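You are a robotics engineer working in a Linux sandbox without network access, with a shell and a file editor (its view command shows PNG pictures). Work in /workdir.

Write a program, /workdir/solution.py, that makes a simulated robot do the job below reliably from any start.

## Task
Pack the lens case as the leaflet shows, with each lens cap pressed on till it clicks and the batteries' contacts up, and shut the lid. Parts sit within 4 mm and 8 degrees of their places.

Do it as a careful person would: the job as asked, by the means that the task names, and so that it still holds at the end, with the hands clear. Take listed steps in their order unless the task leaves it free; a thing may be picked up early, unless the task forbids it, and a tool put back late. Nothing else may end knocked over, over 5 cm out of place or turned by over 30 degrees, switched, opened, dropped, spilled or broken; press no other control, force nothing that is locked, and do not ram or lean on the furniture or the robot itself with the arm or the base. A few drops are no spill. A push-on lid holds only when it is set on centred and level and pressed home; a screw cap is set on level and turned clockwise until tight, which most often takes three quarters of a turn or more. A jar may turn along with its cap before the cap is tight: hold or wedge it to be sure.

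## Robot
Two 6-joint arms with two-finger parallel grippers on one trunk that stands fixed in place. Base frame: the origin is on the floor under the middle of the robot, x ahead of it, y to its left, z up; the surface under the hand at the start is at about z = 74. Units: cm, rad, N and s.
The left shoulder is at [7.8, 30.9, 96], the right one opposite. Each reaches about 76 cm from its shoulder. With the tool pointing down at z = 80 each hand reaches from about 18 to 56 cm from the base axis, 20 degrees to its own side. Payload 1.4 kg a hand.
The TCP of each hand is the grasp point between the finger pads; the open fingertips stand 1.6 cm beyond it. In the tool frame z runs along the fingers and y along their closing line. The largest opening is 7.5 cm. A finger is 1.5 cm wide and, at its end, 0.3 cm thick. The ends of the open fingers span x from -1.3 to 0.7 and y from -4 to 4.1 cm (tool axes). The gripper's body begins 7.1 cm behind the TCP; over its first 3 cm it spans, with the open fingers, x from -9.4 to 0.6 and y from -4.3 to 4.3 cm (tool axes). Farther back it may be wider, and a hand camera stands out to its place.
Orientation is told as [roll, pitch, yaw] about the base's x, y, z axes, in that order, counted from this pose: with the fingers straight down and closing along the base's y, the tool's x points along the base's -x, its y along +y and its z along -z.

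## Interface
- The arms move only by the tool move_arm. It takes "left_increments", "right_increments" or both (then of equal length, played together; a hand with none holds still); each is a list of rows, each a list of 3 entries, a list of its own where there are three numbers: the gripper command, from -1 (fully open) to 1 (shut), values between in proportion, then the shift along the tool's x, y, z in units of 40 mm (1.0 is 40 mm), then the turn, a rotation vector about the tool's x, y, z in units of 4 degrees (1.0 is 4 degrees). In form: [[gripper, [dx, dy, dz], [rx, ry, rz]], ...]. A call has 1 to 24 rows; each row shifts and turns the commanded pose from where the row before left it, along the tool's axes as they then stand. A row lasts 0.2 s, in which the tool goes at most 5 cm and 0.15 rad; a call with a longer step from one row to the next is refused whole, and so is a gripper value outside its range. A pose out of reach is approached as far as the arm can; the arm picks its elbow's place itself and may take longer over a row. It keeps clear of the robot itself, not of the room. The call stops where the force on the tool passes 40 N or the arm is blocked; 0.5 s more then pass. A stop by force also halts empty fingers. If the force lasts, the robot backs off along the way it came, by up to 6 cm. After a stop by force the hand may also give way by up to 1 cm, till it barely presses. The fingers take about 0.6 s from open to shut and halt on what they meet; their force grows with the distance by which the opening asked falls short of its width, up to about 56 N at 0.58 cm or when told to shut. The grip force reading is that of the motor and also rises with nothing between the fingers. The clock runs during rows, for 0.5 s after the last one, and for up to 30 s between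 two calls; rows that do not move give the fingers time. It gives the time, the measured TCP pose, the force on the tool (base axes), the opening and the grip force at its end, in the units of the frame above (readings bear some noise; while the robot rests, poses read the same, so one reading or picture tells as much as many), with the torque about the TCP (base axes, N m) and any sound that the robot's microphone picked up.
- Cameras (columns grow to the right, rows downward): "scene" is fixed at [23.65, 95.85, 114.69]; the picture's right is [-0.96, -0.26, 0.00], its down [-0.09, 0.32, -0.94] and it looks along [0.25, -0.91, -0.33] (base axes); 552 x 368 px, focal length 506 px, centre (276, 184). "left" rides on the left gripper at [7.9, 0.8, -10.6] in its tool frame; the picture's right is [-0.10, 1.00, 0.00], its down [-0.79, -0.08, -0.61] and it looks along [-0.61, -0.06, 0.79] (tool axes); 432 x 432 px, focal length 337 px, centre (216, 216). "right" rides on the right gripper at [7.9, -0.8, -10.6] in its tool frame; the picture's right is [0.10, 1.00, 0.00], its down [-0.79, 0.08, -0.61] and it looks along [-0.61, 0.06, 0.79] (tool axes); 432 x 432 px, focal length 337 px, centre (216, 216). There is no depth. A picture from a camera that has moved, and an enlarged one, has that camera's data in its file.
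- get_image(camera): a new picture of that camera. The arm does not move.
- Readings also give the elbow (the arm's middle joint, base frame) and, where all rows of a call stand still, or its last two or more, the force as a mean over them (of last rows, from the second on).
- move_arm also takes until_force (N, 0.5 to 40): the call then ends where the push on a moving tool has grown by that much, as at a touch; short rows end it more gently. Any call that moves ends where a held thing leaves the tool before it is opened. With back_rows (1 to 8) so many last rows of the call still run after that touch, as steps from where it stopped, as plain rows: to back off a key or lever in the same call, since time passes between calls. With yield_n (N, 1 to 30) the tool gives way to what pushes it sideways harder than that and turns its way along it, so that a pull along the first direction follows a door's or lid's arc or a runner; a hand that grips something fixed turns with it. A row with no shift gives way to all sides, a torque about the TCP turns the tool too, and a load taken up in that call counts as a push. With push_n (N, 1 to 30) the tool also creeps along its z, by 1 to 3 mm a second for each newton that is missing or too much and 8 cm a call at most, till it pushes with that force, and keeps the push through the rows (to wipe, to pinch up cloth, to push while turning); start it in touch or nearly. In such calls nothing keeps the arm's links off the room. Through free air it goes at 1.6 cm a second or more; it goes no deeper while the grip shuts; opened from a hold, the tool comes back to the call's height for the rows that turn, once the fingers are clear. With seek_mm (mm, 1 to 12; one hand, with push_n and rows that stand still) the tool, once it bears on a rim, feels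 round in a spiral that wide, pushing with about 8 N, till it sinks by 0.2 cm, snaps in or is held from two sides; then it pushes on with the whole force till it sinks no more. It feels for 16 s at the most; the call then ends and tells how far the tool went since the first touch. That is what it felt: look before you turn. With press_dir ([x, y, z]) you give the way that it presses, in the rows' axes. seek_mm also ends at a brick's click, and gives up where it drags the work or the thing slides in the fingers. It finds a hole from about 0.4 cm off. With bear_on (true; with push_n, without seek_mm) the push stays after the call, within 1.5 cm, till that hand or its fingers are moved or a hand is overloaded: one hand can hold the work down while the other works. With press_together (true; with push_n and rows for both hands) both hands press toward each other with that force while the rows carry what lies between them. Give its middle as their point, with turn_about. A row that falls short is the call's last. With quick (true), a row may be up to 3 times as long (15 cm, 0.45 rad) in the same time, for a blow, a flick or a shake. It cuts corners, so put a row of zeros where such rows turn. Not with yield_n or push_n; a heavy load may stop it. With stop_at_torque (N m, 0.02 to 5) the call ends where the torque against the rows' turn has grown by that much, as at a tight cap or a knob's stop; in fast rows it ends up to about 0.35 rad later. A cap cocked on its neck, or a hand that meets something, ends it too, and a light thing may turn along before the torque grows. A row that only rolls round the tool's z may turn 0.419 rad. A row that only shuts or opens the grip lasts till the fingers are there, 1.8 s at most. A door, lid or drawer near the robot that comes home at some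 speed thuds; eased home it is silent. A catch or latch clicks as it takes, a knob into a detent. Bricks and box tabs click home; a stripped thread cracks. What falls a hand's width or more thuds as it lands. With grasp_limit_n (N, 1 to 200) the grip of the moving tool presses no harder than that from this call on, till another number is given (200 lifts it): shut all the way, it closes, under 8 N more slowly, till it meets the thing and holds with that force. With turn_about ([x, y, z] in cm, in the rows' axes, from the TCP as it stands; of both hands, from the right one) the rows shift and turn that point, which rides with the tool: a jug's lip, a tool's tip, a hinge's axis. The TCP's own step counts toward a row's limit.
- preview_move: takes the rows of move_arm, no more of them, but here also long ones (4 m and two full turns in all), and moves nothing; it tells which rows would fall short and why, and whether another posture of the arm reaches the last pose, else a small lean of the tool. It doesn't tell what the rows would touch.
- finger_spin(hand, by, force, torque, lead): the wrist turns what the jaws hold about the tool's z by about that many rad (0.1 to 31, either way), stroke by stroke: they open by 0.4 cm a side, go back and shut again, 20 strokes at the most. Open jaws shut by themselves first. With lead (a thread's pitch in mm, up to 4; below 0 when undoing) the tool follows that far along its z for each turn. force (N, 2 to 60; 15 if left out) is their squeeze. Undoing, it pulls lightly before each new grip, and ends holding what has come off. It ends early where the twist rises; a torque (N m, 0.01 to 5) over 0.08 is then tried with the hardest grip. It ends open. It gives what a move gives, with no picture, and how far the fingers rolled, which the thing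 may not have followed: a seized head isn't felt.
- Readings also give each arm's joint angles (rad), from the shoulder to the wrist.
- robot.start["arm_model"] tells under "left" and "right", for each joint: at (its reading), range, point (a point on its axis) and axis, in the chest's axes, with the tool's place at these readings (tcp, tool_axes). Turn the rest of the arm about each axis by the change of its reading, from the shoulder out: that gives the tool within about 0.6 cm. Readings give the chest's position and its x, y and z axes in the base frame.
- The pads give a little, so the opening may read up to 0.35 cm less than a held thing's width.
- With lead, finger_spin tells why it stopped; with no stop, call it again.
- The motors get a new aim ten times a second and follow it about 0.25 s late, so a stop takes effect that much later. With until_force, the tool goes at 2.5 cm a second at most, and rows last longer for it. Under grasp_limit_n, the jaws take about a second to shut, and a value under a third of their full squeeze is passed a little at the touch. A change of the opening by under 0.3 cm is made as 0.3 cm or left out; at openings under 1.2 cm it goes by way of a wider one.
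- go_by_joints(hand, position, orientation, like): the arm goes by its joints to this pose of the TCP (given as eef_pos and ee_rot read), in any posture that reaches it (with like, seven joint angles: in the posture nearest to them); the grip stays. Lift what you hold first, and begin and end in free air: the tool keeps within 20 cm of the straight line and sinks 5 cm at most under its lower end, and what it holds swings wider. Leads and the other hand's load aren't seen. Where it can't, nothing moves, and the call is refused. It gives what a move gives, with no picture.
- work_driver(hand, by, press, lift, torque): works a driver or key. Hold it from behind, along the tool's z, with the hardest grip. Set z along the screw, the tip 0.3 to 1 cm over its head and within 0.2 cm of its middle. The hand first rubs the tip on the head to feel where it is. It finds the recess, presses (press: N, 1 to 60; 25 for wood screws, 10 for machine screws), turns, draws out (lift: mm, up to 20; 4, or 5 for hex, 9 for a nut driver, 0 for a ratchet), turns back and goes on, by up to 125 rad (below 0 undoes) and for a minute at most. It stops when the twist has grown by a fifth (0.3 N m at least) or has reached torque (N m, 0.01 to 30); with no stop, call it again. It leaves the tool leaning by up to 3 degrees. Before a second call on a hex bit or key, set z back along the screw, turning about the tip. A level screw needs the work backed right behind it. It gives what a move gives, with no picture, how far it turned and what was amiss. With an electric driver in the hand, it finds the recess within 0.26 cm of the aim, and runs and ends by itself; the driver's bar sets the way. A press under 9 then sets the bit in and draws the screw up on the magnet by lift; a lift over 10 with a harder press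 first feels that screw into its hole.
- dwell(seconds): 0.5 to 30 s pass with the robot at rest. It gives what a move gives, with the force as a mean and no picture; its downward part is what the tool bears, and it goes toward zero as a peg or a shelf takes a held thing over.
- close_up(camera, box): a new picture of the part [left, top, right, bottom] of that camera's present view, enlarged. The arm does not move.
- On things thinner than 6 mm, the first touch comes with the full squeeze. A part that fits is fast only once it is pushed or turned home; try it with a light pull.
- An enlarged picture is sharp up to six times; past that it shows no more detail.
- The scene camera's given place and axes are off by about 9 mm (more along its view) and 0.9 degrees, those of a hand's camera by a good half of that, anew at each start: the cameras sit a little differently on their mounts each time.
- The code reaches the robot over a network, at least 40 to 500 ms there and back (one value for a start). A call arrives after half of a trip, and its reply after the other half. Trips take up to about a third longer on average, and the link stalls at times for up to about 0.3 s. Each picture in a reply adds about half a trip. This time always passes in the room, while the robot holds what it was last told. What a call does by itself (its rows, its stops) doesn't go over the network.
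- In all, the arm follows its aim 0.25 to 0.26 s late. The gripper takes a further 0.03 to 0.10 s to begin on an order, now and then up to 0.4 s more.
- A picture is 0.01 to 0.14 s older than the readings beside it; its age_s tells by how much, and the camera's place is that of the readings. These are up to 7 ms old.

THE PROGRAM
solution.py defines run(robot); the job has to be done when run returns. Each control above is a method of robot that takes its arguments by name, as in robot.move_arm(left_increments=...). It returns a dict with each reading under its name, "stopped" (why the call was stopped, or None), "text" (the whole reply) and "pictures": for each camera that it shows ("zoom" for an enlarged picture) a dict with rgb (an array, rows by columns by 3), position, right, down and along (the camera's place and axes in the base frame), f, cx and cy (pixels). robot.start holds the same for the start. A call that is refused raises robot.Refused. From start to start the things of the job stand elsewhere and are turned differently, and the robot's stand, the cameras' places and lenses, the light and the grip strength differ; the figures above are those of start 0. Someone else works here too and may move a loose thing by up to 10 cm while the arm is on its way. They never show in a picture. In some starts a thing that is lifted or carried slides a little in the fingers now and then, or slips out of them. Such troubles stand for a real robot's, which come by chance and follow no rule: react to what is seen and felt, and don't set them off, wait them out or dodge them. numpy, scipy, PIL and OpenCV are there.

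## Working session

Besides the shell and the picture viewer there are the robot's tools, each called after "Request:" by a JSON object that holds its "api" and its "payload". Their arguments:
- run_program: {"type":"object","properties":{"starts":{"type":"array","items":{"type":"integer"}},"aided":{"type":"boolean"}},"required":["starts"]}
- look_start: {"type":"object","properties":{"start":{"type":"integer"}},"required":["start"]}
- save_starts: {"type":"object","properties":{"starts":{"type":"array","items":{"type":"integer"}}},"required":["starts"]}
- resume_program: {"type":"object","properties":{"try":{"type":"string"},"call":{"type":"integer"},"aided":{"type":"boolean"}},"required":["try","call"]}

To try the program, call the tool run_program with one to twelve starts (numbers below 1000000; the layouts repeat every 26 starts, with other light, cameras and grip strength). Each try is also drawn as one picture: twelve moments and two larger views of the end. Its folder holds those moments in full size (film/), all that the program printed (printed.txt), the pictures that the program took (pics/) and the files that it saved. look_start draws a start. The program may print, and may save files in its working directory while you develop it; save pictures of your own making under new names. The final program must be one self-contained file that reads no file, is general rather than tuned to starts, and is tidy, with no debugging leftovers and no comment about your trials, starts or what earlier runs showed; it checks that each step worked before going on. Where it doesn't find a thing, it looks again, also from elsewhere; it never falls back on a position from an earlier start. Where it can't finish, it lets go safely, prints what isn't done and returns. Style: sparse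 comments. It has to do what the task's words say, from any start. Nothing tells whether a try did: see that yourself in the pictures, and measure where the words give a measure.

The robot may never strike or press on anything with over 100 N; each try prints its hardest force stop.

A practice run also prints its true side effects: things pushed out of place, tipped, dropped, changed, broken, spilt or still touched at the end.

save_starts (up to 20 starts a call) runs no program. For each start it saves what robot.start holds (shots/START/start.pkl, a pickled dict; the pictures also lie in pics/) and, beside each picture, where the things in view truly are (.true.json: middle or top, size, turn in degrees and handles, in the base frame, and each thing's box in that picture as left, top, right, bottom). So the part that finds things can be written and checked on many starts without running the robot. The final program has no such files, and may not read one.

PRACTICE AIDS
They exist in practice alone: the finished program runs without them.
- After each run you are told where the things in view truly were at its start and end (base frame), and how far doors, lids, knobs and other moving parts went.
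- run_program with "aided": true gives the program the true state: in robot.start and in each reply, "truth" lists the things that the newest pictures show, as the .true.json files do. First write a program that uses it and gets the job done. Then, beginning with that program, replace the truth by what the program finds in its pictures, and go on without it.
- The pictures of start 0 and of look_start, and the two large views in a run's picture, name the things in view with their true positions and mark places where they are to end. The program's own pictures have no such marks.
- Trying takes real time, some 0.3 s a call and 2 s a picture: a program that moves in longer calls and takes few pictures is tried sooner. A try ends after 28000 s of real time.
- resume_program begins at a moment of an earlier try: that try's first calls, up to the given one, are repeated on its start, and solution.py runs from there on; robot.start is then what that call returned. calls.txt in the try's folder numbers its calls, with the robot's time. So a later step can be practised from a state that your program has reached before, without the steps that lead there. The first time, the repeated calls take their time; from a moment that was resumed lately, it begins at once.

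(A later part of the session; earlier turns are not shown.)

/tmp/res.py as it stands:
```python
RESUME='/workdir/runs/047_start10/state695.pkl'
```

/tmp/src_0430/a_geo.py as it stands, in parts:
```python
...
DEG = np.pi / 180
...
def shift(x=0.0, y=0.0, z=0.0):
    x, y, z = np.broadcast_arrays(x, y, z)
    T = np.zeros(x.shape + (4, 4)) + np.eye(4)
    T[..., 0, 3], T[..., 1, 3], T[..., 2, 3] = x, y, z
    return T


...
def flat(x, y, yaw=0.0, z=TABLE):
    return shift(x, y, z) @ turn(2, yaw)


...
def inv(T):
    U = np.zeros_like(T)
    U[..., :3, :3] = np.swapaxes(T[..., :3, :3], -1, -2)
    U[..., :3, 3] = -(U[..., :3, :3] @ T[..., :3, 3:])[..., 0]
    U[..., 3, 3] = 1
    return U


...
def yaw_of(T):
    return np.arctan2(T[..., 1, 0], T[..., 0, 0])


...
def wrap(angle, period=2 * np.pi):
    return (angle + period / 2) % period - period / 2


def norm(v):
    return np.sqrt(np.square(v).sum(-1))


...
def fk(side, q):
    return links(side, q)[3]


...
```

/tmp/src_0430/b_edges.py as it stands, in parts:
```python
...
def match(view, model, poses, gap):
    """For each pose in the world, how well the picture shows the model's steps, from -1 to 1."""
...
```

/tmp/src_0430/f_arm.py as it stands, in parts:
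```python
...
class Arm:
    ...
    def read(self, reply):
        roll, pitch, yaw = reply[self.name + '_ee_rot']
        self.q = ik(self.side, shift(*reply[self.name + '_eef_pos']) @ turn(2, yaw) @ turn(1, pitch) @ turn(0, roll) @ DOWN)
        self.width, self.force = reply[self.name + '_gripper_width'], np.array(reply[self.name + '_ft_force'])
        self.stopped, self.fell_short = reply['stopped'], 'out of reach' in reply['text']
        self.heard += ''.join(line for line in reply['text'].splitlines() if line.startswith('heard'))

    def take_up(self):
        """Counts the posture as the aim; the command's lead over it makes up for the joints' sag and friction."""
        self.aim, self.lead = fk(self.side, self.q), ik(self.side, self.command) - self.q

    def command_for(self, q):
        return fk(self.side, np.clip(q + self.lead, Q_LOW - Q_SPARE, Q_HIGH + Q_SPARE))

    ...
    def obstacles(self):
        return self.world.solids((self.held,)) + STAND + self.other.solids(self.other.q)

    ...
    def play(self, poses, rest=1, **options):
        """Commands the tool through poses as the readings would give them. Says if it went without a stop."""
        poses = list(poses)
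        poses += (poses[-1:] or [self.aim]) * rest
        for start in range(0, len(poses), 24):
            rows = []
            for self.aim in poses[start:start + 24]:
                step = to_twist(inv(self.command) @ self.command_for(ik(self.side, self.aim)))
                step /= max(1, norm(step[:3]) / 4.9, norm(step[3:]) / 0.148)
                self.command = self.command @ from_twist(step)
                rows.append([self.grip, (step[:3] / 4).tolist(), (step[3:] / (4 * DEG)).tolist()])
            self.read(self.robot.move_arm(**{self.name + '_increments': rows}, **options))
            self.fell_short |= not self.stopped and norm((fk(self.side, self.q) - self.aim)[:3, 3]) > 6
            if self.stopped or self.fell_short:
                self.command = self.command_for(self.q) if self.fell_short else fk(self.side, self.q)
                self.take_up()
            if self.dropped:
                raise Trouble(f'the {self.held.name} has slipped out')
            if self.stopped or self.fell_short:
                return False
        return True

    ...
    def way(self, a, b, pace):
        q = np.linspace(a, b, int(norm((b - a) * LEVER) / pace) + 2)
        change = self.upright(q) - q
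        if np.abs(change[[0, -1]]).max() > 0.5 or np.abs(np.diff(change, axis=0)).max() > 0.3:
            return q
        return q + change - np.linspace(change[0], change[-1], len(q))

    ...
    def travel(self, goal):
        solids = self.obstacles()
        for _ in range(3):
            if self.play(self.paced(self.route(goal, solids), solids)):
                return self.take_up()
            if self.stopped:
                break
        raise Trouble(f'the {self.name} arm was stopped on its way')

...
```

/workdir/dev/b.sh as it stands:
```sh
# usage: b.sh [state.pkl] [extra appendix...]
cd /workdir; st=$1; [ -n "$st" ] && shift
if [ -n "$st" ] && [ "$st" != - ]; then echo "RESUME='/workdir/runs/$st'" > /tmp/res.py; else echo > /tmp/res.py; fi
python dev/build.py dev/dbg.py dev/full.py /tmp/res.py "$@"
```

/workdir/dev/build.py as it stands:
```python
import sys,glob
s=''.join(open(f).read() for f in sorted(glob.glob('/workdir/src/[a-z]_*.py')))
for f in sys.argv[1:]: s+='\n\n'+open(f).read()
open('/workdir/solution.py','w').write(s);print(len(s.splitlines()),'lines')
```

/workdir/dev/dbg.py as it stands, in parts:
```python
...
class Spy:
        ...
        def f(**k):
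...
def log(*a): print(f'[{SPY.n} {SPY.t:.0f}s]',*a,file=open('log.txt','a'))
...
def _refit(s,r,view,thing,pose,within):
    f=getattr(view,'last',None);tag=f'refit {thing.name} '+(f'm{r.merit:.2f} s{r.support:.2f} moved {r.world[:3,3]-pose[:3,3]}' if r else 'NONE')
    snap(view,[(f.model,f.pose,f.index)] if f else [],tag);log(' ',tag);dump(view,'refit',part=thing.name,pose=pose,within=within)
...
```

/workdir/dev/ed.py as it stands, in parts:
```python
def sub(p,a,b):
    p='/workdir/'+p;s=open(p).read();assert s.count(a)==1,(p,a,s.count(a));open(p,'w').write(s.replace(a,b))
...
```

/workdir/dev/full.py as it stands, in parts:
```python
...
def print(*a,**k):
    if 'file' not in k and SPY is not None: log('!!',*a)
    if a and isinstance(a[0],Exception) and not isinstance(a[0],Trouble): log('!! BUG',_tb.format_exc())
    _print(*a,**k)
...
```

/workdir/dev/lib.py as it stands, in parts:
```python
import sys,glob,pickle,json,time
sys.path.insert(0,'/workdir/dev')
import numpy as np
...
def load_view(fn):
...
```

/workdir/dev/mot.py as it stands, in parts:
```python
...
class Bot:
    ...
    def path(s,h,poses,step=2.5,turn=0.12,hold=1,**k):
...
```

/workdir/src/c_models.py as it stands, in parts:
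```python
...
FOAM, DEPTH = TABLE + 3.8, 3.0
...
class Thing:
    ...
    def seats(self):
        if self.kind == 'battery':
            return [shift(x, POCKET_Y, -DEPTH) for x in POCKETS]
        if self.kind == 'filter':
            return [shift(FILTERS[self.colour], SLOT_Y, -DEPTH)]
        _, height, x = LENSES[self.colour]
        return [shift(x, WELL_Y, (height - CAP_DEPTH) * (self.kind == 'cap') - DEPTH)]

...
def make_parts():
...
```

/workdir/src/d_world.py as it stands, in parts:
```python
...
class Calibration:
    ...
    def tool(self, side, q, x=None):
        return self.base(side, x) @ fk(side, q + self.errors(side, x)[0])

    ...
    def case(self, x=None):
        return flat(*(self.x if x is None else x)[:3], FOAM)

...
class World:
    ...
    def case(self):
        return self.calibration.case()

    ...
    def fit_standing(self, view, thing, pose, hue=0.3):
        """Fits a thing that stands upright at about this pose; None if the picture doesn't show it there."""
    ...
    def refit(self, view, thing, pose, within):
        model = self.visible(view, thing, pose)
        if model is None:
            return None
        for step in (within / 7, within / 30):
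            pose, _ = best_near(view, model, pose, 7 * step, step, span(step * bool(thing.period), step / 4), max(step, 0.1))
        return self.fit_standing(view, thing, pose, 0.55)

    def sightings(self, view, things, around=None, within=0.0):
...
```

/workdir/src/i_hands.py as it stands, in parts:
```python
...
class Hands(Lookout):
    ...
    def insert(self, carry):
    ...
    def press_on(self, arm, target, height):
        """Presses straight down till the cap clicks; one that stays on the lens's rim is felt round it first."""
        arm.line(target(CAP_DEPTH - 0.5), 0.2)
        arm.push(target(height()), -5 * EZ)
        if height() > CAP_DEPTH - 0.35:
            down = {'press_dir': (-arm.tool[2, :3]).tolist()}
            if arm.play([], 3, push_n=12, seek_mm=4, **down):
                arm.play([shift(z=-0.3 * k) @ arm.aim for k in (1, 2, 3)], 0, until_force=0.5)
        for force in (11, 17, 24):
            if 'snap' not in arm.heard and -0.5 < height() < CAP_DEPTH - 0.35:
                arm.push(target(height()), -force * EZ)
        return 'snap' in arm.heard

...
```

```bash
cd /workdir; cat > /tmp/e.py <<'EOF'
import sys; sys.path.insert(0,'/workdir/dev')
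from ed import *
sub('src/f_arm.py', """        self.stopped, self.fell_short = reply['stopped'], 'out of reach' in reply['text']
""", """        self.reply, self.stopped, self.fell_short = reply, reply['stopped'], 'out of reach' in reply['text']
""")
sub('src/f_arm.py', """    def command_for(self, q):
""", '''    def reset_command(self):
        """Makes the measured pose the commanded one, for when the robot's command may differ from the one kept here."""
        position, orientation, like = [self.reply[self.name + key] for key in ('_eef_pos', '_ee_rot', '_joint angles')]
        with suppress(self.robot.Refused):
            self.robot.go_by_joints(hand=self.name, position=position, orientation=orientation, like=like)
        self.command = fk(self.side, self.q)
        self.take_up()

    def command_for(self, q):
''')
sub('src/f_arm.py', """            if self.stopped or self.fell_short:
                self.command = self.command_for(self.q) if self.fell_short else fk(self.side, self.q)
                self.take_up()
""", """            if self.stopped or self.fell_short:
                self.reset_command()
""")
sub('src/f_arm.py', """        solids = self.obstacles()
        for _ in range(3):
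""", """        solids = self.obstacles()
        if np.abs(self.lead).max() > 0.04:
            self.reset_command()
        for _ in range(3):
""")
sub('src/i_hands.py', """            down = {'press_dir': (-arm.tool[2, :3]).tolist()}
            if arm.play([], 3, push_n=12, seek_mm=4, **down):
                arm.play([shift(z=-0.3 * k) @ arm.aim for k in (1, 2, 3)], 0, until_force=0.5)
""", """            arm.play([], 3, push_n=12, seek_mm=4, press_dir=(-arm.tool[2, :3]).tolist())
            arm.reset_command()
""")
sub('src/d_world.py', """        return self.fit_standing(view, thing, pose, 0.55)
""", """        fit = self.fit_standing(view, thing, pose, 0.55)
        if fit and thing.close is not thing.model:
            # Against sunlit table a pale part's outline steps the other way.
            fit.merit = max(fit.merit, fit.support * match(view, thing.close, fit.world[None], 0.05)[0] - 0.15)
        return fit
""")
EOF
python /tmp/e.py; grep -n "seek_mm" runs/03*/trace.txt runs/04*/trace.txt | cut -c1-200 | head; grep -n "reply\[" src/f_arm.py; cat dev/lib.py | head -40
```

```text
runs/031_start8/trace.txt:520:703 1475.6 right 3 at [65.83  2.74 83.29] off [3.02 1.85 5.05] F [ 0.6 -0.8 -0.3] w 4.18 {'push_n': 12, 'seek_mm': 4, 'press_dir': [0.7205121623386892, -0.002732323511332
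runs/032_start20/trace.txt:375:552 844.6 right 3 at [65.19 -3.27 80.98] off [2.31 1.18 2.81] F [-4.  -1.7 11.7] w 4.19 {'push_n': 12, 'seek_mm': 4, 'press_dir': [0.759858923877658, -0.0007364113507485
runs/034_start13/trace.txt:332:434 799.8 right 3 at [ 35.87 -30.21  83.22] off [ -2.83 -37.96  -1.62] F [-0.3 -0.3  0.1] w 5.38 {'push_n': 12, 'seek_mm': 4, 'press_dir': [-0.10030701049082054, 0.10948
runs/034_start13/trace.txt:404:507 894.0 right 3 at [ 26.99 -30.86  76.4 ] off [-11.33 -38.76  -4.13] F [-0.7  1.9  5.3] w 5.38 {'push_n': 12, 'seek_mm': 4, 'press_dir': [-0.18592751852829492, 0.23248
runs/034_start13/trace.txt:485:589 1017.8 right 3 at [ 28.22 -29.08  76.52] off [-10.02 -36.95  -2.1 ] F [-7.1 -8.4 19.4] w 5.38 {'push_n': 12, 'seek_mm': 4, 'press_dir': [-0.3032772237555836, 0.42626
runs/034_start13/trace.txt:562:667 1124.5 right 3 at [ 25.54 -29.    83.3 ] off [-13.3  -37.06   0.05] F [ 0.  -0.4  0.6] w 5.38 {'push_n': 12, 'seek_mm': 4, 'press_dir': [-0.23009035412876414, 0.7007
runs/034_start13/trace.txt:634:740 1223.2 right 3 at [ 25.27 -28.99  84.91] off [-13.21 -37.2    1.65] F [-0.1  0.8 -0.2] w 5.38 {'push_n': 12, 'seek_mm': 4, 'press_dir': [-0.13903341272817085, 0.7950
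runs/034_start18/trace.txt:210:284 511.2 right 3 at [ 56.4  -13.94  80.61] off [ 0.22  0.02 -0.16] F [ 5.4  1.9 -0.3] w 5.37 {'push_n': 12, 'seek_mm': 4, 'press_dir': [0.28306931009021846, -0.00083959
runs/034_start18/trace.txt:262:347 628.2 right 3 at [ 48.89 -12.81  81.92] off [1.07 0.21 1.39] F [-0.7 -3.2 10.2] w 4.97 {'push_n': 12, 'seek_mm': 4, 'press_dir': [0.6421797219052083, -0.009595458177
runs/034_start18/trace.txt:275:361 646.7 right 3 at [ 48.67 -13.09  81.31] off [ 0.88 -0.21  0.98] F [0.4 0.9 0.2] w 4.97 {'push_n': 12, 'seek_mm': 4, 'press_dir': [0.6983468534768871, -0.004354175513
25:        roll, pitch, yaw = reply[self.name + '_ee_rot']
26:        self.q = ik(self.side, shift(*reply[self.name + '_eef_pos']) @ turn(2, yaw) @ turn(1, pitch) @ turn(0, roll) @ DOWN)
27:        self.width, self.force = reply[self.name + '_gripper_width'], np.array(reply[self.name + '_ft_force'])
28:        self.reply, self.stopped, self.fell_short = reply, reply['stopped'], 'out of reach' in reply['text']
29:        self.heard += ''.join(line for line in reply['text'].splitlines() if line.startswith('heard'))
37:        position, orientation, like = [self.reply[self.name + key] for key in ('_eef_pos', '_ee_rot', '_joint angles')]
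import sys,glob,pickle,json,time
sys.path.insert(0,'/workdir/dev')
import numpy as np
from common import sheet,camR,load,loadpic
for _f in sorted(glob.glob('/workdir/src/[a-y]_*.py')): exec(compile(open(_f).read(),_f,'exec'))
np.set_printoptions(precision=3,suppress=True,linewidth=170)
SIDE={'left':1,'right':-1}
def rq(h,a):
    s=SIDE[h];return np.array([-s*a[0],a[1],a[3],a[4],-s*(a[5]-np.pi/2),-s*a[6]])
class FakeArm:
    def __init__(s,h): s.side=SIDE[h];s.name=h;s.dq=np.zeros(6);s.mount=camera_mount(s.side);s.q=np.zeros(6);s.width=7.5
    def tool_at(s,q): return fk(s.side,q+s.dq)
    def view(s,l):
        s.q=rq(s.name,l['read'][s.name+'_joint angles']);s.width=l['read'][s.name+'_gripper_width'];v=View(l['pic'],s);v.rgb=l['pic']['rgb'];return v
def draw(v,items,k=1,g=0.7):
    im=(255*(v.rgb/255.)**g).astype(np.uint8);im=cv2.resize(im,None,fx=k,fy=k,interpolation=cv2.INTER_CUBIC)
    for m,T,col in items:
        uv=v.pixels(apply(T,m.place[m.facing(inv(T)[:3,3])]))
        for p in uv[np.isfinite(uv[:,0])]:
            if abs(p).max()<3000: cv2.circle(im,(int((p[0]*k-.5)*16),int((p[1]*k-.5)*16)),14,col,-1,16,4)
    return im
def survey_log(s):
    f=glob.glob(f'/workdir/runs/009_start{s}/log.pkl')+glob.glob(f'/workdir/runs/011_start{s}/log.pkl')
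    return pickle.load(open(f[0],'rb')) if f else None
def truth_db():
    import os
    if os.path.exists('/workdir/dev/truth.json'): return {int(k):v for k,v in json.load(open('/workdir/dev/truth.json')).items()}
    D={}
    for s in range(26):
        th={}
        for t in load(s)[1]+[t for l in survey_log(s) or [] for t in l['truth']]: th[(t['name'],round(t['centre'][0]),round(t['centre'][1]))]=t
        D[s]=list(th.values())
    json.dump(D,open('/workdir/dev/truth.json','w'));return D
import copy
class CalArm(FakeArm):
    def __init__(s,h,cal): s.side=SIDE[h];s.name=h;s.cal=cal
    def tool_at(s,q): return s.cal.tool(s.side,q)
    @property
    def mount(s): return s.cal.mount(s.side)
def true_case(th):
```

```bash
cd /workdir/dev; grep -n "def load_view" -A12 lib.py; grep -n "def dump" -A6 dbg.py; ls ../runs/047_start10/views | head -3; cat > t.py <<'EOF'
from lib import *
import re,os
for d in sorted(glob.glob('/workdir/runs/0[34]*_*')):
    if not os.path.exists(d+'/log.txt'): continue
    out=[]
    for l in open(d+'/log.txt'):
        m=re.match(r'\[(\d+) .*refit (\w+ cap|battery) m(0\.[0-3]\d)',l)
        if m:
            fs=glob.glob(f'{d}/views/{int(m[1]):04d}_refit.pkl')
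            if not fs: continue
            try:
                v,w,x=load_view(fs[0])[:3]
            except Exception as e: print(e);continue
            p=next(p for p in w.parts if p.name==m[2]);f=w.refit(v,p,x['pose'],x['within'])
            out.append(f"{m[1]}:{m[2][:1]} {m[3]}>{f.merit if f else 0:.2f}")
    if out: print(d[14:],' '.join(out),flush=True)
EOF
python t.py 2>&1 | tail -20
```

```text
56:def load_view(fn):
57-    d=pickle.load(open(fn,'rb'));w=World();w.calibration.x=d['x'];w.case_known=True;w.lid=d['lid']
58-    for t,(p,k) in zip(w.parts+[w.rack],d['things']): t.pose,t.seat=p,k
59-    for t,e in zip(w.parts+[w.rack],d.get('extra',[])): t.slot,t.tumbled,t.last_pose=e
60-    w.leaflet=d.get('leaflet')
61-    a=CalArm('left' if d['side']>0 else 'right',w.calibration);a.q=d['q'];a.width=d['width'];rgb=cv2.imdecode(d['png'],1)
62-    v=View(dict(f=d['f'],cx=d['centre'][0],cy=d['centre'][1],rgb=rgb),a);v.rgb=rgb;v.hide_gripper();v.n=int(fn.split('/')[-1][:4])
63-    d['thing']=next((t for t in w.parts+[w.rack] if t.name==d.get('part') and (t.kind!='battery' or 'seat' not in d or np.array_equal(t.seat,d['seat']))),None)
64-    return d,w,v
65-def tile(ims,c=4,fn='a'):
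66-    ims=list(ims);c=min(c,len(ims));ims+=[ims[0]*0]*(-len(ims)%c);cv2.imwrite(f'/workdir/view/{fn}.png',np.vstack([np.hstack(ims[i:i+c]) for i in range(0,len(ims),c)])[...,::-1])
77:def dump(v,tag,**k):
78-    _os.makedirs('views',exist_ok=True);w=JOB.world
79-    _pickle.dump(dict(png=cv2.imencode('.jpg',v.rgb,[cv2.IMWRITE_JPEG_QUALITY,97,cv2.IMWRITE_JPEG_SAMPLING_FACTOR,0x111111])[1],f=v.f,centre=v.centre,q=v.q,width=v.width,side=v.arm.side,x=w.calibration.x.copy(),truth=SPY.now,known=SPY.truth,things=[(t.pose,t.seat) for t in w.parts+[w.rack]],extra=[(t.slot,t.tumbled,t.last_pose) for t in w.parts+[w.rack]],leaflet=w.leaflet,lid=w.lid,**k),open(f'views/{v.n:04d}_{tag}.pkl','wb'))
80-_ch=Hands.check_hold
81-def _check(s,arm,view=None):
82-    old=arm.hold;view=view or s.view(arm,arm.held.solid(arm.tool@arm.hold).corners(0.6));r=_ch(s,arm,view);f=view.last;new=arm.hold
83-    snap(view,[(f.model,f.pose,f.index)],f'hold s{f.support:.2f} n{f.count}');dump(view,'hold',part=arm.held.name,first=arm.first_hold,old=old,new=new)
0397_refit.pkl
0412_hold.pkl
0424_hold.pkl
Traceback (most recent call last):
  File "/workdir/dev/t.py", line 14, in <module>
    p=next(p for p in w.parts if p.name==m[2]);f=w.refit(v,p,x['pose'],x['within'])
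                                                             ~^^^^^^^^
TypeError: 'View' object is not subscriptable
```

```bash
cd /workdir/dev; sed -i 's/v,w,x=load_view/x,w,v=load_view/' t.py; python t.py 2>&1 | tail -20
```

```text
031_start8 863:b 0.38>0.59
034_start13 71:w 0.17>0.28 74:w 0.17>0.18 78:w 0.06>0.06 83:w 0.15>0.16
042_start35 69:w 0.04>0.06 72:w 0.04>0.03 76:w 0.05>0.05 84:w 0.07>0.08 87:w 0.13>0.13 95:w 0.06>0.05 100:w 0.06>0.10 116:w 0.12>0.13 119:w 0.10>0.08
043_start25 75:w 0.10>0.07 79:w 0.09>0.10 86:w 0.12>0.14 90:w 0.15>0.13 94:w 0.14>0.13 98:w 0.04>0.03 107:w 0.08>0.12 114:w 0.03>0.03 126:w 0.10>0.13
047_start10 608:w 0.31>0.50 655:w 0.34>0.52
```

```bash
cd /workdir; bash dev/b.sh
```

```text
2657 lines
```

Request:
{"api": "run_program", "payload": {"starts": [49,51], "aided": true}}

```text
start 49: the program ran to its end; ended at 1416 s after 675 calls; force stops 0; side effects: none; picture: runs/050_start49/film.png
truly, at the start (base frame, cm): lens case middle [65.5, 4.4, 75.9], turned 82.0 degrees; red-ringed lens middle [31.4, 30.2, 76.4], turned 152.0 degrees; yellow-ringed lens middle [46.1, 46.0, 76.6], turned -173.0 degrees; green-ringed lens middle [42.8, 23.1, 76.7], turned 34.0 degrees; white-ringed lens middle [26.7, 19.3, 76.9], turned 121.0 degrees; orange filter middle [52.2, 27.2, 77.1], turned -118.0 degrees; blue filter middle [56.1, 34.6, 77.1], turned -118.0 degrees; grey filter middle [54.2, 30.9, 77.1], turned -118.0 degrees; camera battery middle [42.8, -26.8, 76.6], turned -68.0 degrees; camera battery middle [63.1, -17.9, 76.6], turned 79.0 degrees; red lens cap middle [60.2, -31.8, 74.7], turned -117.0 degrees; yellow lens cap middle [44.7, 6.9, 74.7], turned 88.0 degrees; green lens cap middle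 [36.4, -16.7, 74.7], turned 141.0 degrees; white lens cap middle [52.6, -21.1, 74.7], turned 60.0 degrees; lens case lid middle [49.7, 6.5, 85.5], turned to 108.0 degrees (shut 0.0, open 108.0); filter rack middle [54.2, 30.9, 75.0], turned -118.0 degrees
truly, at the end (base frame, cm): lens case middle [54.0, 5.9, 75.9], turned 108.0 degrees; red-ringed lens middle [52.0, -6.0, 77.2], turned 153.0 degrees; yellow-ringed lens middle [49.8, 0.9, 77.4], turned 95.0 degrees; orange filter middle [59.9, -4.2, 77.3], turned 107.0 degrees; blue filter middle [58.8, -0.5, 77.3], turned 108.0 degrees; grey filter middle [57.5, 3.3, 77.3], turned 108.0 degrees; camera battery middle [53.6, 16.5, 77.4], turned -72.0 degrees; camera battery middle [55.6, 10.0, 77.4], turned 107.0 degrees; red lens cap middle [52.0, -6.0, 79.2], turned -45.0 degrees; yellow lens cap middle [49.8, 0.9, 79.6], turned -37.0 degrees
truly, parts that move: lens case lid turns from 0 (shut) to 108 (open) degrees: 108 at the start, -0 to 108 on the way, -0 at the end
the yellow lens is not where it was thought to be
The case is packed and shut.

start 51: the program ran to its end; ended at 998 s after 534 calls; force stops 0; side effects: none; picture: runs/050_start51/film.png
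truly, at the start (base frame, cm): lens case middle [41.3, -13.3, 75.9], turned -78.0 degrees; red-ringed lens middle [32.8, 31.4, 76.4], turned -117.0 degrees; yellow-ringed lens middle [37.5, 13.2, 76.6], turned 90.0 degrees; green-ringed lens middle [52.6, 32.6, 76.7], turned 97.0 degrees; white-ringed lens middle [60.7, -4.6, 76.9], turned 96.0 degrees; orange filter middle [49.8, 15.9, 77.1], turned -118.0 degrees; blue filter middle [53.8, 23.3, 77.1], turned -118.0 degrees; grey filter middle [51.8, 19.6, 77.1], turned -118.0 degrees; camera battery middle [29.3, -34.4, 76.6], turned -106.0 degrees; camera battery middle [37.5, -35.6, 76.6], turned 64.0 degrees; red lens cap middle [50.6, -50.4, 74.7], turned 158.0 degrees; yellow lens cap middle [32.5, -44.4, 74.7], turned 174.0 degrees; white lens cap middle [61.3, -14.6, 74.7], turned -16.0 degrees; lens case lid middle [56.8, -9.9, 85.5], turned to 108.0 degrees (shut 0.0, open 108.0); filter rack middle [51.8, 19.6, 75.0], turned -118.0 degrees
truly, at the end (base frame, cm): lens case middle [38.0, -12.0, 75.9], turned -88.0 degrees; camera battery middle [35.3, -15.6, 77.4], turned -88.0 degrees; lens case lid middle [39.2, -12.0, 80.9], turned to -0.0 degrees (shut 0.0, open 108.0)
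truly, parts that move: lens case lid turns from 0 (shut) to 108 (open) degrees: 108 at the start, -0 to 108 on the way, -0 at the end
the yellow lens has slipped out
The case is packed and shut.
```

```bash
cd /workdir; cat dev/rep.sh; bash dev/rep.sh 050 | cut -c1-220
```

```text
# usage: rep.sh RUNPREFIX : short report
for r in /workdir/runs/$1*; do echo "== $(basename $r) moves $(grep -c MOVE $r/log.txt) retries $(grep -c 'IN False' $r/log.txt) $(tail -1 $r/log.txt)"; grep '!!\|heard: [^s]' $r/log.txt | cut -c1-110 | head -${2:-8}; done
== 050_start49 moves 27 retries 0 [675 1416s] END cpu 268
[267 643s] !! the yellow lens is not where it was thought to be
[671 1409s] TEXT heard: thud
[675 1416s] !! The case is packed and shut.
== 050_start51 moves 20 retries 0 [534 998s] END cpu 145
[237 466s] !! the yellow lens has slipped out
[534 998s] !! The case is packed and shut.
```

```bash
cd /workdir/dev; cat > chk.py <<'EOF'
from lib import *
import os
def tname(t): return {'lens':f'{t.colour}-ringed lens','cap':f'{t.colour} lens cap','battery':'camera battery','filter':f'{t.colour} filter'}[t.kind]
for d in sorted(glob.glob(f'/workdir/runs/{sys.argv[1]}*')):
    if not os.path.exists(d+'/truth.jsonl'): continue
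    parts=make_parts();last={};case=None;c0=None;lid=None
    for l in open(d+'/truth.jsonl'):
        n,t,x=json.loads(l)
        for o in x:
            if o['name']=='lens case': case=flat(*o['centre'][:2],o['yaw']*DEG,FOAM)@shift(y=1.3);c0=case if c0 is None else c0
            if o['name']=='lens case lid': lid=o['now']
        if case is None: continue
        for k,p in enumerate(parts):
            seat=p.seats()[k-11 if p.kind=='battery' else 0]
            c=[(inv(case@seat)@flat(*o['centre'][:2],o['yaw']*DEG,o['centre'][2]-p.size[2]/2),o['tilt']) for o in x if o['name']==tname(p)]
            c=[e for e in c if p.kind!='battery' or norm(e[0][:2,3])<3]
            if c: last[k]=c[0]
    bad=[];mx=np.zeros(4)
    for k,p in enumerate(parts):
        if k not in last: bad.append(p.name+' unseen');continue
        P,tilt=last[k];e=np.array([norm(P[:2,3]),abs(P[2,3]),abs(wrap(yaw_of(P),np.pi)/DEG) if p.period else 0,tilt])
        mx=np.maximum(mx,e)
        if (e>[.36,.2,6,5]).any(): bad.append(f'{p.name} {e.round(2)}')
    print(os.path.basename(d),'max xy,z,yaw,tilt',mx.round(2),'lid',lid,'case moved',round(norm((case-c0)[:2,3]),1),round(wrap(yaw_of(case)-yaw_of(c0))/DEG),bad)
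EOF
python chk.py 050; python chk.py 034; python chk.py 047
```

```text
050_start49 max xy,z,yaw,tilt [0.25 0.05 1.   0.  ] lid -0.0 case moved 11.5 26 []
050_start51 max xy,z,yaw,tilt [0.2  0.05 0.   0.  ] lid -0.0 case moved 3.4 -10 []
034_start13 max xy,z,yaw,tilt [0.24 0.05 1.   0.  ] lid 108.0 case moved 3.7 -7 ['battery unseen']
034_start16 max xy,z,yaw,tilt [0.21 0.05 0.   0.  ] lid -0.0 case moved 0.0 0 []
034_start17 max xy,z,yaw,tilt [0.16 0.05 1.   0.  ] lid -0.0 case moved 1.8 -4 []
034_start18 max xy,z,yaw,tilt [0.22 0.05 1.   0.  ] lid -0.0 case moved 0.0 0 []
034_start19 max xy,z,yaw,tilt [0.23 0.05 1.   0.  ] lid -0.0 case moved 0.0 0 []
034_start21 max xy,z,yaw,tilt [0.14 0.05 1.   0.  ] lid 108.0 case moved 2.8 -9 ['battery unseen']
034_start22 max xy,z,yaw,tilt [0.18 0.05 0.   0.  ] lid -0.0 case moved 2.6 -6 []
034_start9 max xy,z,yaw,tilt [0.18 0.05 0.   0.  ] lid -0.0 case moved 8.1 -4 []
047_start10 max xy,z,yaw,tilt [0.12 0.05 1.   0.  ] lid -0.0 case moved 14.0 24 []
```

```bash
cd /workdir; ls; wc -l src/*; cat dev/b.sh; cat dev/rep.sh; ls runs | tail -5
```

```text
dev
pics
runs
shots
solution.py
src
start0
view
   162 src/a_geo.py
   227 src/b_edges.py
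   301 src/c_models.py
   435 src/d_world.py
    35 src/e_body.py
   277 src/f_arm.py
   199 src/g_look.py
   218 src/h_plan.py
   293 src/i_hands.py
   337 src/j_job.py
  2484 total
# usage: b.sh [state.pkl] [extra appendix...]
cd /workdir; st=$1; [ -n "$st" ] && shift
if [ -n "$st" ] && [ "$st" != - ]; then echo "RESUME='/workdir/runs/$st'" > /tmp/res.py; else echo > /tmp/res.py; fi
python dev/build.py dev/dbg.py dev/full.py /tmp/res.py "$@"
# usage: rep.sh RUNPREFIX : short report
for r in /workdir/runs/$1*; do echo "== $(basename $r) moves $(grep -c MOVE $r/log.txt) retries $(grep -c 'IN False' $r/log.txt) $(tail -1 $r/log.txt)"; grep '!!\|heard: [^s]' $r/log.txt | cut -c1-110 | head -${2:-8}; done
047_start10
048_start10
049_start10
050_start49
050_start51
```

```bash
cd /workdir; cat src/j_job.py
```

```text
# Deciding what to do next.

KINDS = 'lens', 'cap', 'filter', 'battery'
LIMIT = {'take': 5.5, 'lens': 4.5, 'cap': 4.5, 'filter': 4.5, 'battery': 4.5, 'lid': 4.0}
Need = namedtuple('Need', 'part strain limit')


def least_strain(picks, places):
    return min(table.min() for table in picks.values()) + min(table.min() for _, _, table in places)


class Planner(Hands):
    def __init__(self, robot):
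        super().__init__(robot)
        self.hopeful, self.bad_pockets = True, []

    def around(self, part, case=None, skip=(), lid=None):
        """The solids to stay clear of while handling a part; a cap is to touch its lens, and foam may be grazed."""
        case = shift(z=-0.3 * part.tumbled) @ (self.world.case if case is None else case)
        return self.world.solids((*skip, *self.world.mates(part)), case, lid) + STAND

    def picks(self, part, pose, solids):
        table = sides(part)[:, None] @ turning_grips(part) if part.tumbled else grips(part)
        return {arm: pick_strain(arm, part, pose, solids, table) for arm in self.arms}

    def places(self, part, case, solids):
        return [(arm, seat, place_strain(arm, part, case @ seat, solids))
                for arm in self.arms for seat in self.world.free_seats(part)]

    def direct(self, part, picks, places, case):
        return cheapest(best_carry(arm, part, picks[arm], table, case @ seat, seat) for arm, seat, table in places)

    def righting(self, part, avoid=()):
        """The first of the carries, each with a turn about the closing line, that stand a tumbled part up."""
        solids, picks = self.world.solids((part,)) + STAND, self.picks(part, part.pose, self.around(part))
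        spots, frames, table = free_spots(self.world, part, solids + list(avoid), 800)[0][:45], sides(part), turning_grips(part)
        spots, widths = np.stack([spots, spots @ turn(2, np.pi)]), np.round(breadth(part, frames), 1)
        options, lever = [Carry(np.inf, None, part, None, None, None)], norm((table @ shift(z=1.1) - part.middle)[:, :3, 3])
        for width in np.unique(widths) if spots.size else ():
            side = frames[widths == width][0]
            costs = np.array([pick_strain(arm, part, rests(part, side, spots)[..., None, :, :], solids, side @ table)
                              for arm in self.arms])
            to_go = np.where(np.arange(4) % (2 if part.kind == 'filter' else 4), np.inf, np.zeros(costs.shape[1:-1]))
            for _ in range(3):
                holding = (costs + to_go[..., None]).min((1, 2, 3), keepdims=True)
                resting = 4 + (costs + holding).min((0, 4))
                # A part lying one way round is the same as one lying the other way on the reversed spot.
                to_go = np.minimum(to_go, np.minimum(resting, resting[::-1, :, [0, 3, 2, 1]]))
            for arm, onward in zip(self.arms, costs + to_go[..., None]):
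                total = np.where((widths == width)[:, None], picks[arm] + onward.min((0, 1, 2)) + 0.4 * lever, np.inf)
                k, g = np.unravel_index((total + part.failures * RANDOM.random(total.shape)).argmin(), total.shape)
                pose = rests(part, frames[k], spots).reshape(-1, 4, 4)[onward[..., g].argmin()]
                options.append(Carry(total[k, g], arm, part, frames[k] @ table[g], pose, None))
        return cheapest(options)

    def aside(self, part, case, avoid=()):
        """To the best spot on the table from which to take the part to its seat once the case is at this pose."""
        if part.tumbled:
            return self.righting(part, avoid)
        picks = self.picks(part, part.pose, self.around(part))
        places = self.places(part, case, self.around(part, case, self.world.loose(), LID_OPEN))
        solids = self.world.solids((part,)) + STAND + case_solids(case)
        options = [Carry(np.inf, None, part, None, None, None)]
        for spot, room in list(zip(*free_spots(self.world, part, solids + list(avoid), 800)))[:50]:
            there = self.picks(part, spot, solids)
            first = cheapest(best_carry(arm, part, picks[arm], there[arm], spot) for arm in picks)
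            second = min(self.direct(part, there, places, case).cost, 10)
            options.append(first._replace(cost=first.cost + second + 4 / room + norm(spot[:3, 3] - part.pose[:3, 3]) / 80))
        return cheapest(options)

    def next_carry(self, part):
        """Straight to its seat, or first to a spot where the same or the other hand can take it better."""
        if part.tumbled:
            return self.righting(part)
        solids, case = self.around(part), self.world.case
        picks, places = self.picks(part, part.pose, solids), self.places(part, case, solids)
        direct = self.direct(part, picks, places, case)
        if direct.cost <= least_strain(picks, places) + {'cap': 1.5, 'filter': 10}.get(part.kind, 3):
            return direct
        relay = self.aside(part, case)
        return direct if direct.cost < relay.cost else relay

    def unblock(self, parts):
        """The carry that takes away a neighbour which keeps the hands from one of these parts."""
        case = self.world.case
        standing = [p for p in self.world.loose() if p.slot is None and p.pose is not None]
        for part in parts:
            near = sorted(set(standing) - {part}, key=lambda p: norm(p.pose[:2, 3] - part.pose[:2, 3]))[:4]
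            for others in [[p] for p in near] + [near]:
                picks = self.picks(part, part.pose, self.around(part, skip=others))
                places = self.places(part, case, self.around(part, skip=others, lid=LID_OPEN))
                if others and np.isfinite(least_strain(picks, places)):
                    keep_out = [Solid(part.pose, (-9, 9), (-9, 9), (0, 6), 9)]
                    carry = cheapest(self.aside(other, case, keep_out) for other in others)
                    if np.isfinite(carry.cost):
                        return carry
        return None

    def taking(self, part, *lids):
        """The need to reach a part with the lid at one of these angles. The limit allows for a far part's own strain."""
        def strain_at(case):
            return min(table.min() for lid in lids
                       for table in self.picks(part, part.pose, self.around(part, case, self.world.loose(), lid)).values())
        return Need(part, strain_at, max(LIMIT['take'], strain_at(shift(x=500)) + 1.5))

    def placing(self, part, seat):
        earlier = [p for p in self.world.loose() if KINDS.index(p.kind) <= KINDS.index(part.kind)]

        def strain_at(case):
            solids = self.around(part, case, self.world.loose(), LID_OPEN)
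            solids += [p.solid(case @ s) for p in earlier for s in p.seats() if norm(s[:2, 3] - seat[:2, 3]) > 1]
            return min(place_strain(arm, part, case @ seat, solids).min() for arm in self.arms)
        return Need(part, strain_at, LIMIT[part.kind])

    def shutting(self):
        def strain_at(case):
            return min(plan_lid(arm, self.world, case, LID_OPEN, 0.0, self.world.loose()).cost for arm in self.arms)
        return Need(None, strain_at, LIMIT['lid'])

    def swing_to(self, goal):
        swing = cheapest(plan_lid(arm, self.world, self.world.case, self.world.lid, goal) for arm in self.arms)
        return swing if np.isfinite(swing.cost) else None

    def pull_options(self, case, pockets, discs, least):
        """Every drag from this pose by an arm that reaches a pocket, with the discs that it comes too near."""
        ways = circle(0, 0, 0, 1, 16)[0][:, :2]
        corners = case_solids(shift())[0].corners()
        front = min(apply(self.world.case, corners)[:, 0].min() - 0.5, self.world.table[0, 0] + 0.5)
        for pocket in pockets:
            cost, arm = cheapest((pin_strain(arm, self.world, case, pocket, self.world.loose()).min(), arm) for arm in self.arms)
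            if cost < 5:
                poses = trail(case, pocket, ways, 11)
                near = np.logical_or.accumulate(clearance(poses, discs) < least, 1)
                on_table = apply(poses, corners)[..., 0].min(-1) > front
                for k, length in zip(*grid(range(len(ways)), (3, 5, 7, 9, 11))):
                    if on_table[k, length - 1]:
                        yield (Drag(arm, pocket, ways[k], length, poses[k, :length]), near[k, length - 1],
                               cost + 6 * self.bad_pockets.count(tuple(pocket)))

    def plan_drags(self, needs, spare):
        """The cheapest drags after which all needs are met, and the parts to take out of their way first.
        spare holds the needs to reach those parts that can be taken at present."""
        world, movable = self.world, {need.part for need in spare}
        things = [t for t in world.loose() + [world.rack] if t.pose is not None]
        owners = np.array([t for t in things for _ in outline(t)] + [None] * len(world.leaflet_outline()))
        discs = np.vstack([outline(t) for t in things] + [world.leaflet_outline()])
        least = np.minimum(clearance(world.case, discs) - 0.2, 1.5)
        pockets = {tuple(seat[:2, 3]) for p in world.loose('lens') + world.loose('battery') for seat in world.free_seats(p)}
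        heap, order, tried, expanded = [(0.0, 0, (), frozenset(), False)], itertools.count(1), set(), set()

        def cell(case, size):
            return tuple(np.round(np.r_[case[:2, 3], 18 * yaw_of(case)] / size))

        def holds(need, drag):
            return all(need.strain(case) < need.limit - 0.7 for case in drag.poses[:-3:-1])

        def pinned(drag):
            return pin_strain(drag.arm, world, drag.poses[-1], drag.pocket, world.loose()).min() < 5

        while heap and len(tried) < 2500:
            cost, _, drags, in_way, done = heapq.heappop(heap)
            if done:
                return drags, in_way
            case = drags[-1].poses[-1] if drags else world.case
            if drags and cell(case, 2) not in tried:
                unmet = next((need for need in needs if not holds(need, drags[-1])), None)
                if unmet:
                    needs = [unmet] + [need for need in needs if need is not unmet]
                elif pinned(drags[-1]):
                    buried = {need.part for need in spare if not holds(need, drags[-1])} - in_way
                    heapq.heappush(heap, (cost + 3 * len(buried), next(order), drags, in_way | buried, True))
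                else:
                    continue
                tried.add(cell(case, 2))
            if len(drags) < 4 and cell(case, 4) not in expanded and (not drags or pinned(drags[-1])):
                expanded.add(cell(case, 4))
                for drag, near, effort in self.pull_options(case, map(np.array, sorted(pockets)), discs, least):
                    met = frozenset(owners[near]) - in_way
                    if met <= movable and cell(drag.poses[-1], 2) not in tried:
                        extra = 2.5 + drag.length / 6 + effort / 2 + 3 * len(met)
                        heapq.heappush(heap, (cost + extra, next(order), drags + (drag,), in_way | met, False))
        return None

    def next_move(self):
        """The case is slid till all is in reach, parts behind the lid are fetched with it half lowered, then all is packed."""
        world, case, loose = self.world, self.world.case, self.world.loose()
        if not loose:
            return self.swing_to(0.0)
        known = [p for p in loose if p.pose is not None]
        for carry in (self.righting(p, case_solids(case)) for p in known if p.tumbled):
            if np.isfinite(carry.cost):
                return carry
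        spare = [need for need in (self.taking(p, LID_OPEN) for p in known) if need.strain(case) <= need.limit]
        shut_in = [p for p in known if p not in [need.part for need in spare]]
        lowered = world.lid if world.lid < 1.4 else LID_AJAR + LID_PLAY
        behind = [n.part for n in (self.taking(p, lowered) for p in shut_in)
                  if n.part.slot is None and n.strain(case) <= n.limit and n.part.failures < 6]
        if world.lid < LID_OPEN:
            carry = cheapest([Carry(np.inf, *[None] * 5)] + [self.aside(p, case, case_solids(case)) for p in behind])
            carry = carry if np.isfinite(carry.cost) else self.unblock(behind)
            if carry:
                return carry
            for part in shut_in:
                part.failures += 3
            return self.swing_to(LID_OPEN)
        due = next(world.loose(kind) for kind in KINDS if world.loose(kind))
        needs = [self.taking(p, LID_OPEN, LID_AJAR + LID_PLAY) if p.slot is None else self.taking(p, LID_OPEN)
                 for p in shut_in + [need.part for need in spare if need.part.slot is not None]]
        needs = [need for need in needs if np.isfinite(need.limit)] + [self.shutting()]
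        needs += [self.placing(p, seat) for p in {p.name: p for p in loose}.values() for seat in world.free_seats(p)]
        spare = [need for need in spare if need.part.slot is None]
        unmet = [need for need in needs if need.strain(case) > need.limit]
        if len(known) < len(loose) and not self.peeked and self.swing_to(LID_AJAR):
            self.peeked = True
            return self.swing_to(LID_AJAR)
        plan = unmet and self.hopeful and self.plan_drags(unmet + [n for n in needs if n not in unmet], spare)
        self.hopeful = self.hopeful and plan is not None
        if plan:
            return self.clear_way(*plan, due)
        carries = [self.next_carry(p) for p in due if p.pose is not None and p not in behind]
        carry = min(carries, key=lambda carry: carry.cost + 2 * carry.part.failures, default=None)
        if behind and self.swing_to(LID_AJAR):
            self.hopeful = True
            return self.swing_to(LID_AJAR)
        if carry and np.isfinite(carry.cost):
            return carry
        for need in unmet:
            plan = need.part in due and self.plan_drags([need], spare)
            if plan:
                return self.clear_way(*plan, due)
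        if not carries:
            self.must_search = True
            raise Trouble(f'the {due[0].name} was not found')
        return self.unblock([carry.part for carry in carries])

    def clear_way(self, drags, in_way, due):
        """Packs or sets aside one of the parts in the case's way; with none left, the first drag."""
        if not in_way:
            return drags[0]
        swept = [s for drag in drags for case in drag.poses[::2] for s in case_solids(case)]
        options = []
        for part in in_way:
            carry = self.next_carry(part) if part in due else None
            if not (carry and carry.seat is not None and carry.cost < 6
                    and all(norm(carry.seat[:2, 3] - drag.pocket) > 1 for drag in drags) and part.kind != 'battery'):
                carry = self.aside(part, drags[-1].poses[-1], swept)
            options.append(carry)
        carry = cheapest(options)
        return carry if np.isfinite(carry.cost) else self.unblock(list(in_way))


class Packer(Planner):
    def __init__(self, robot):
        super().__init__(robot)
        self.move, self.troubled = None, False
        self.setbacks = Trouble, robot.Refused, ValueError, np.linalg.LinAlgError

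    def pack(self):
        self.survey()
        patience = 25
        for _ in range(100):
            try:
                self.step()
            except self.setbacks as trouble:
                print(trouble)
                self.note_failure()
                patience -= 4 if self.move is None else 1
            if patience < 0 or not self.world.loose() and self.world.lid == 0:
                return

    def step(self):
        world, self.move = self.world, None
        for arm in self.arms if self.troubled else ():
            self.recover(arm)
        self.troubled = False
        if world.case_lost:
            self.find_case()
        if self.must_search:
            self.search_missing()
        self.move = self.next_move()
        if self.move is None:
            raise Trouble('the next step is out of reach')
        {Carry: self.carry, Drag: self.drag, Swing: self.swing}[type(self.move)](self.move)

    def note_failure(self):
        self.troubled = True
        if isinstance(self.move, Carry):
            self.move.part.failures += 1
        if isinstance(self.move, Drag):
            self.bad_pockets.append(tuple(self.move.pocket))

    def recover(self, arm):
        """Takes back any push, gets the hand clear, and stands a part that it still holds on the table."""
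        if arm.parked:
            return
        if arm.held is not None and arm.held.kind == 'cap' and 'snap' in arm.heard:
            arm.held.seat = arm.held.seats()[0]
            self.let_go(arm, 1.0)
        if arm.dropped:
            arm.held.pose = arm.tool @ arm.hold
            self.mislay(arm.held, tumbled=True)
            arm.held = None
        arm.line(arm.tool, 0.6)
        if arm.tool[2, 3] < TABLE + 12:
            arm.go(shift(z=3) @ arm.tool, 0.6)
            arm.go(hover(arm.tool, max(TABLE + 12 - arm.tool[2, 3], 0.0)))
        if arm.held is not None:
            self.check_hold(arm)
            self.put_back(arm)

    def withdraw(self, arm):
        """Parks the arm. A part for which no place is found is lowered onto what is below it."""
        with suppress(*self.setbacks):
            if self.troubled:
                self.recover(arm)
        with suppress(*self.setbacks):
            if arm.held is not None:
                arm.line(shift(z=TABLE - arm.held.lowest(arm.tool @ arm.hold)) @ arm.tool, 0.4, until_force=8)
                self.let_go(arm, 2.0)
                arm.go(hover(arm.tool, 8.0))
            arm.travel(arm.park)

    def undone(self):
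        return [f'pack the {part.name}' for part in self.world.loose()] + ['shut the lid'] * bool(self.world.lid)


def run(robot):
    packer = Packer(robot)
    try:
        packer.pack()
    except packer.setbacks as trouble:
        print(trouble)
    for arm in sorted(packer.arms, key=lambda arm: arm.parked):
        packer.withdraw(arm)
    print('Not done: ' + ', '.join(packer.undone()) if packer.undone() else 'The case is packed and shut.')
```

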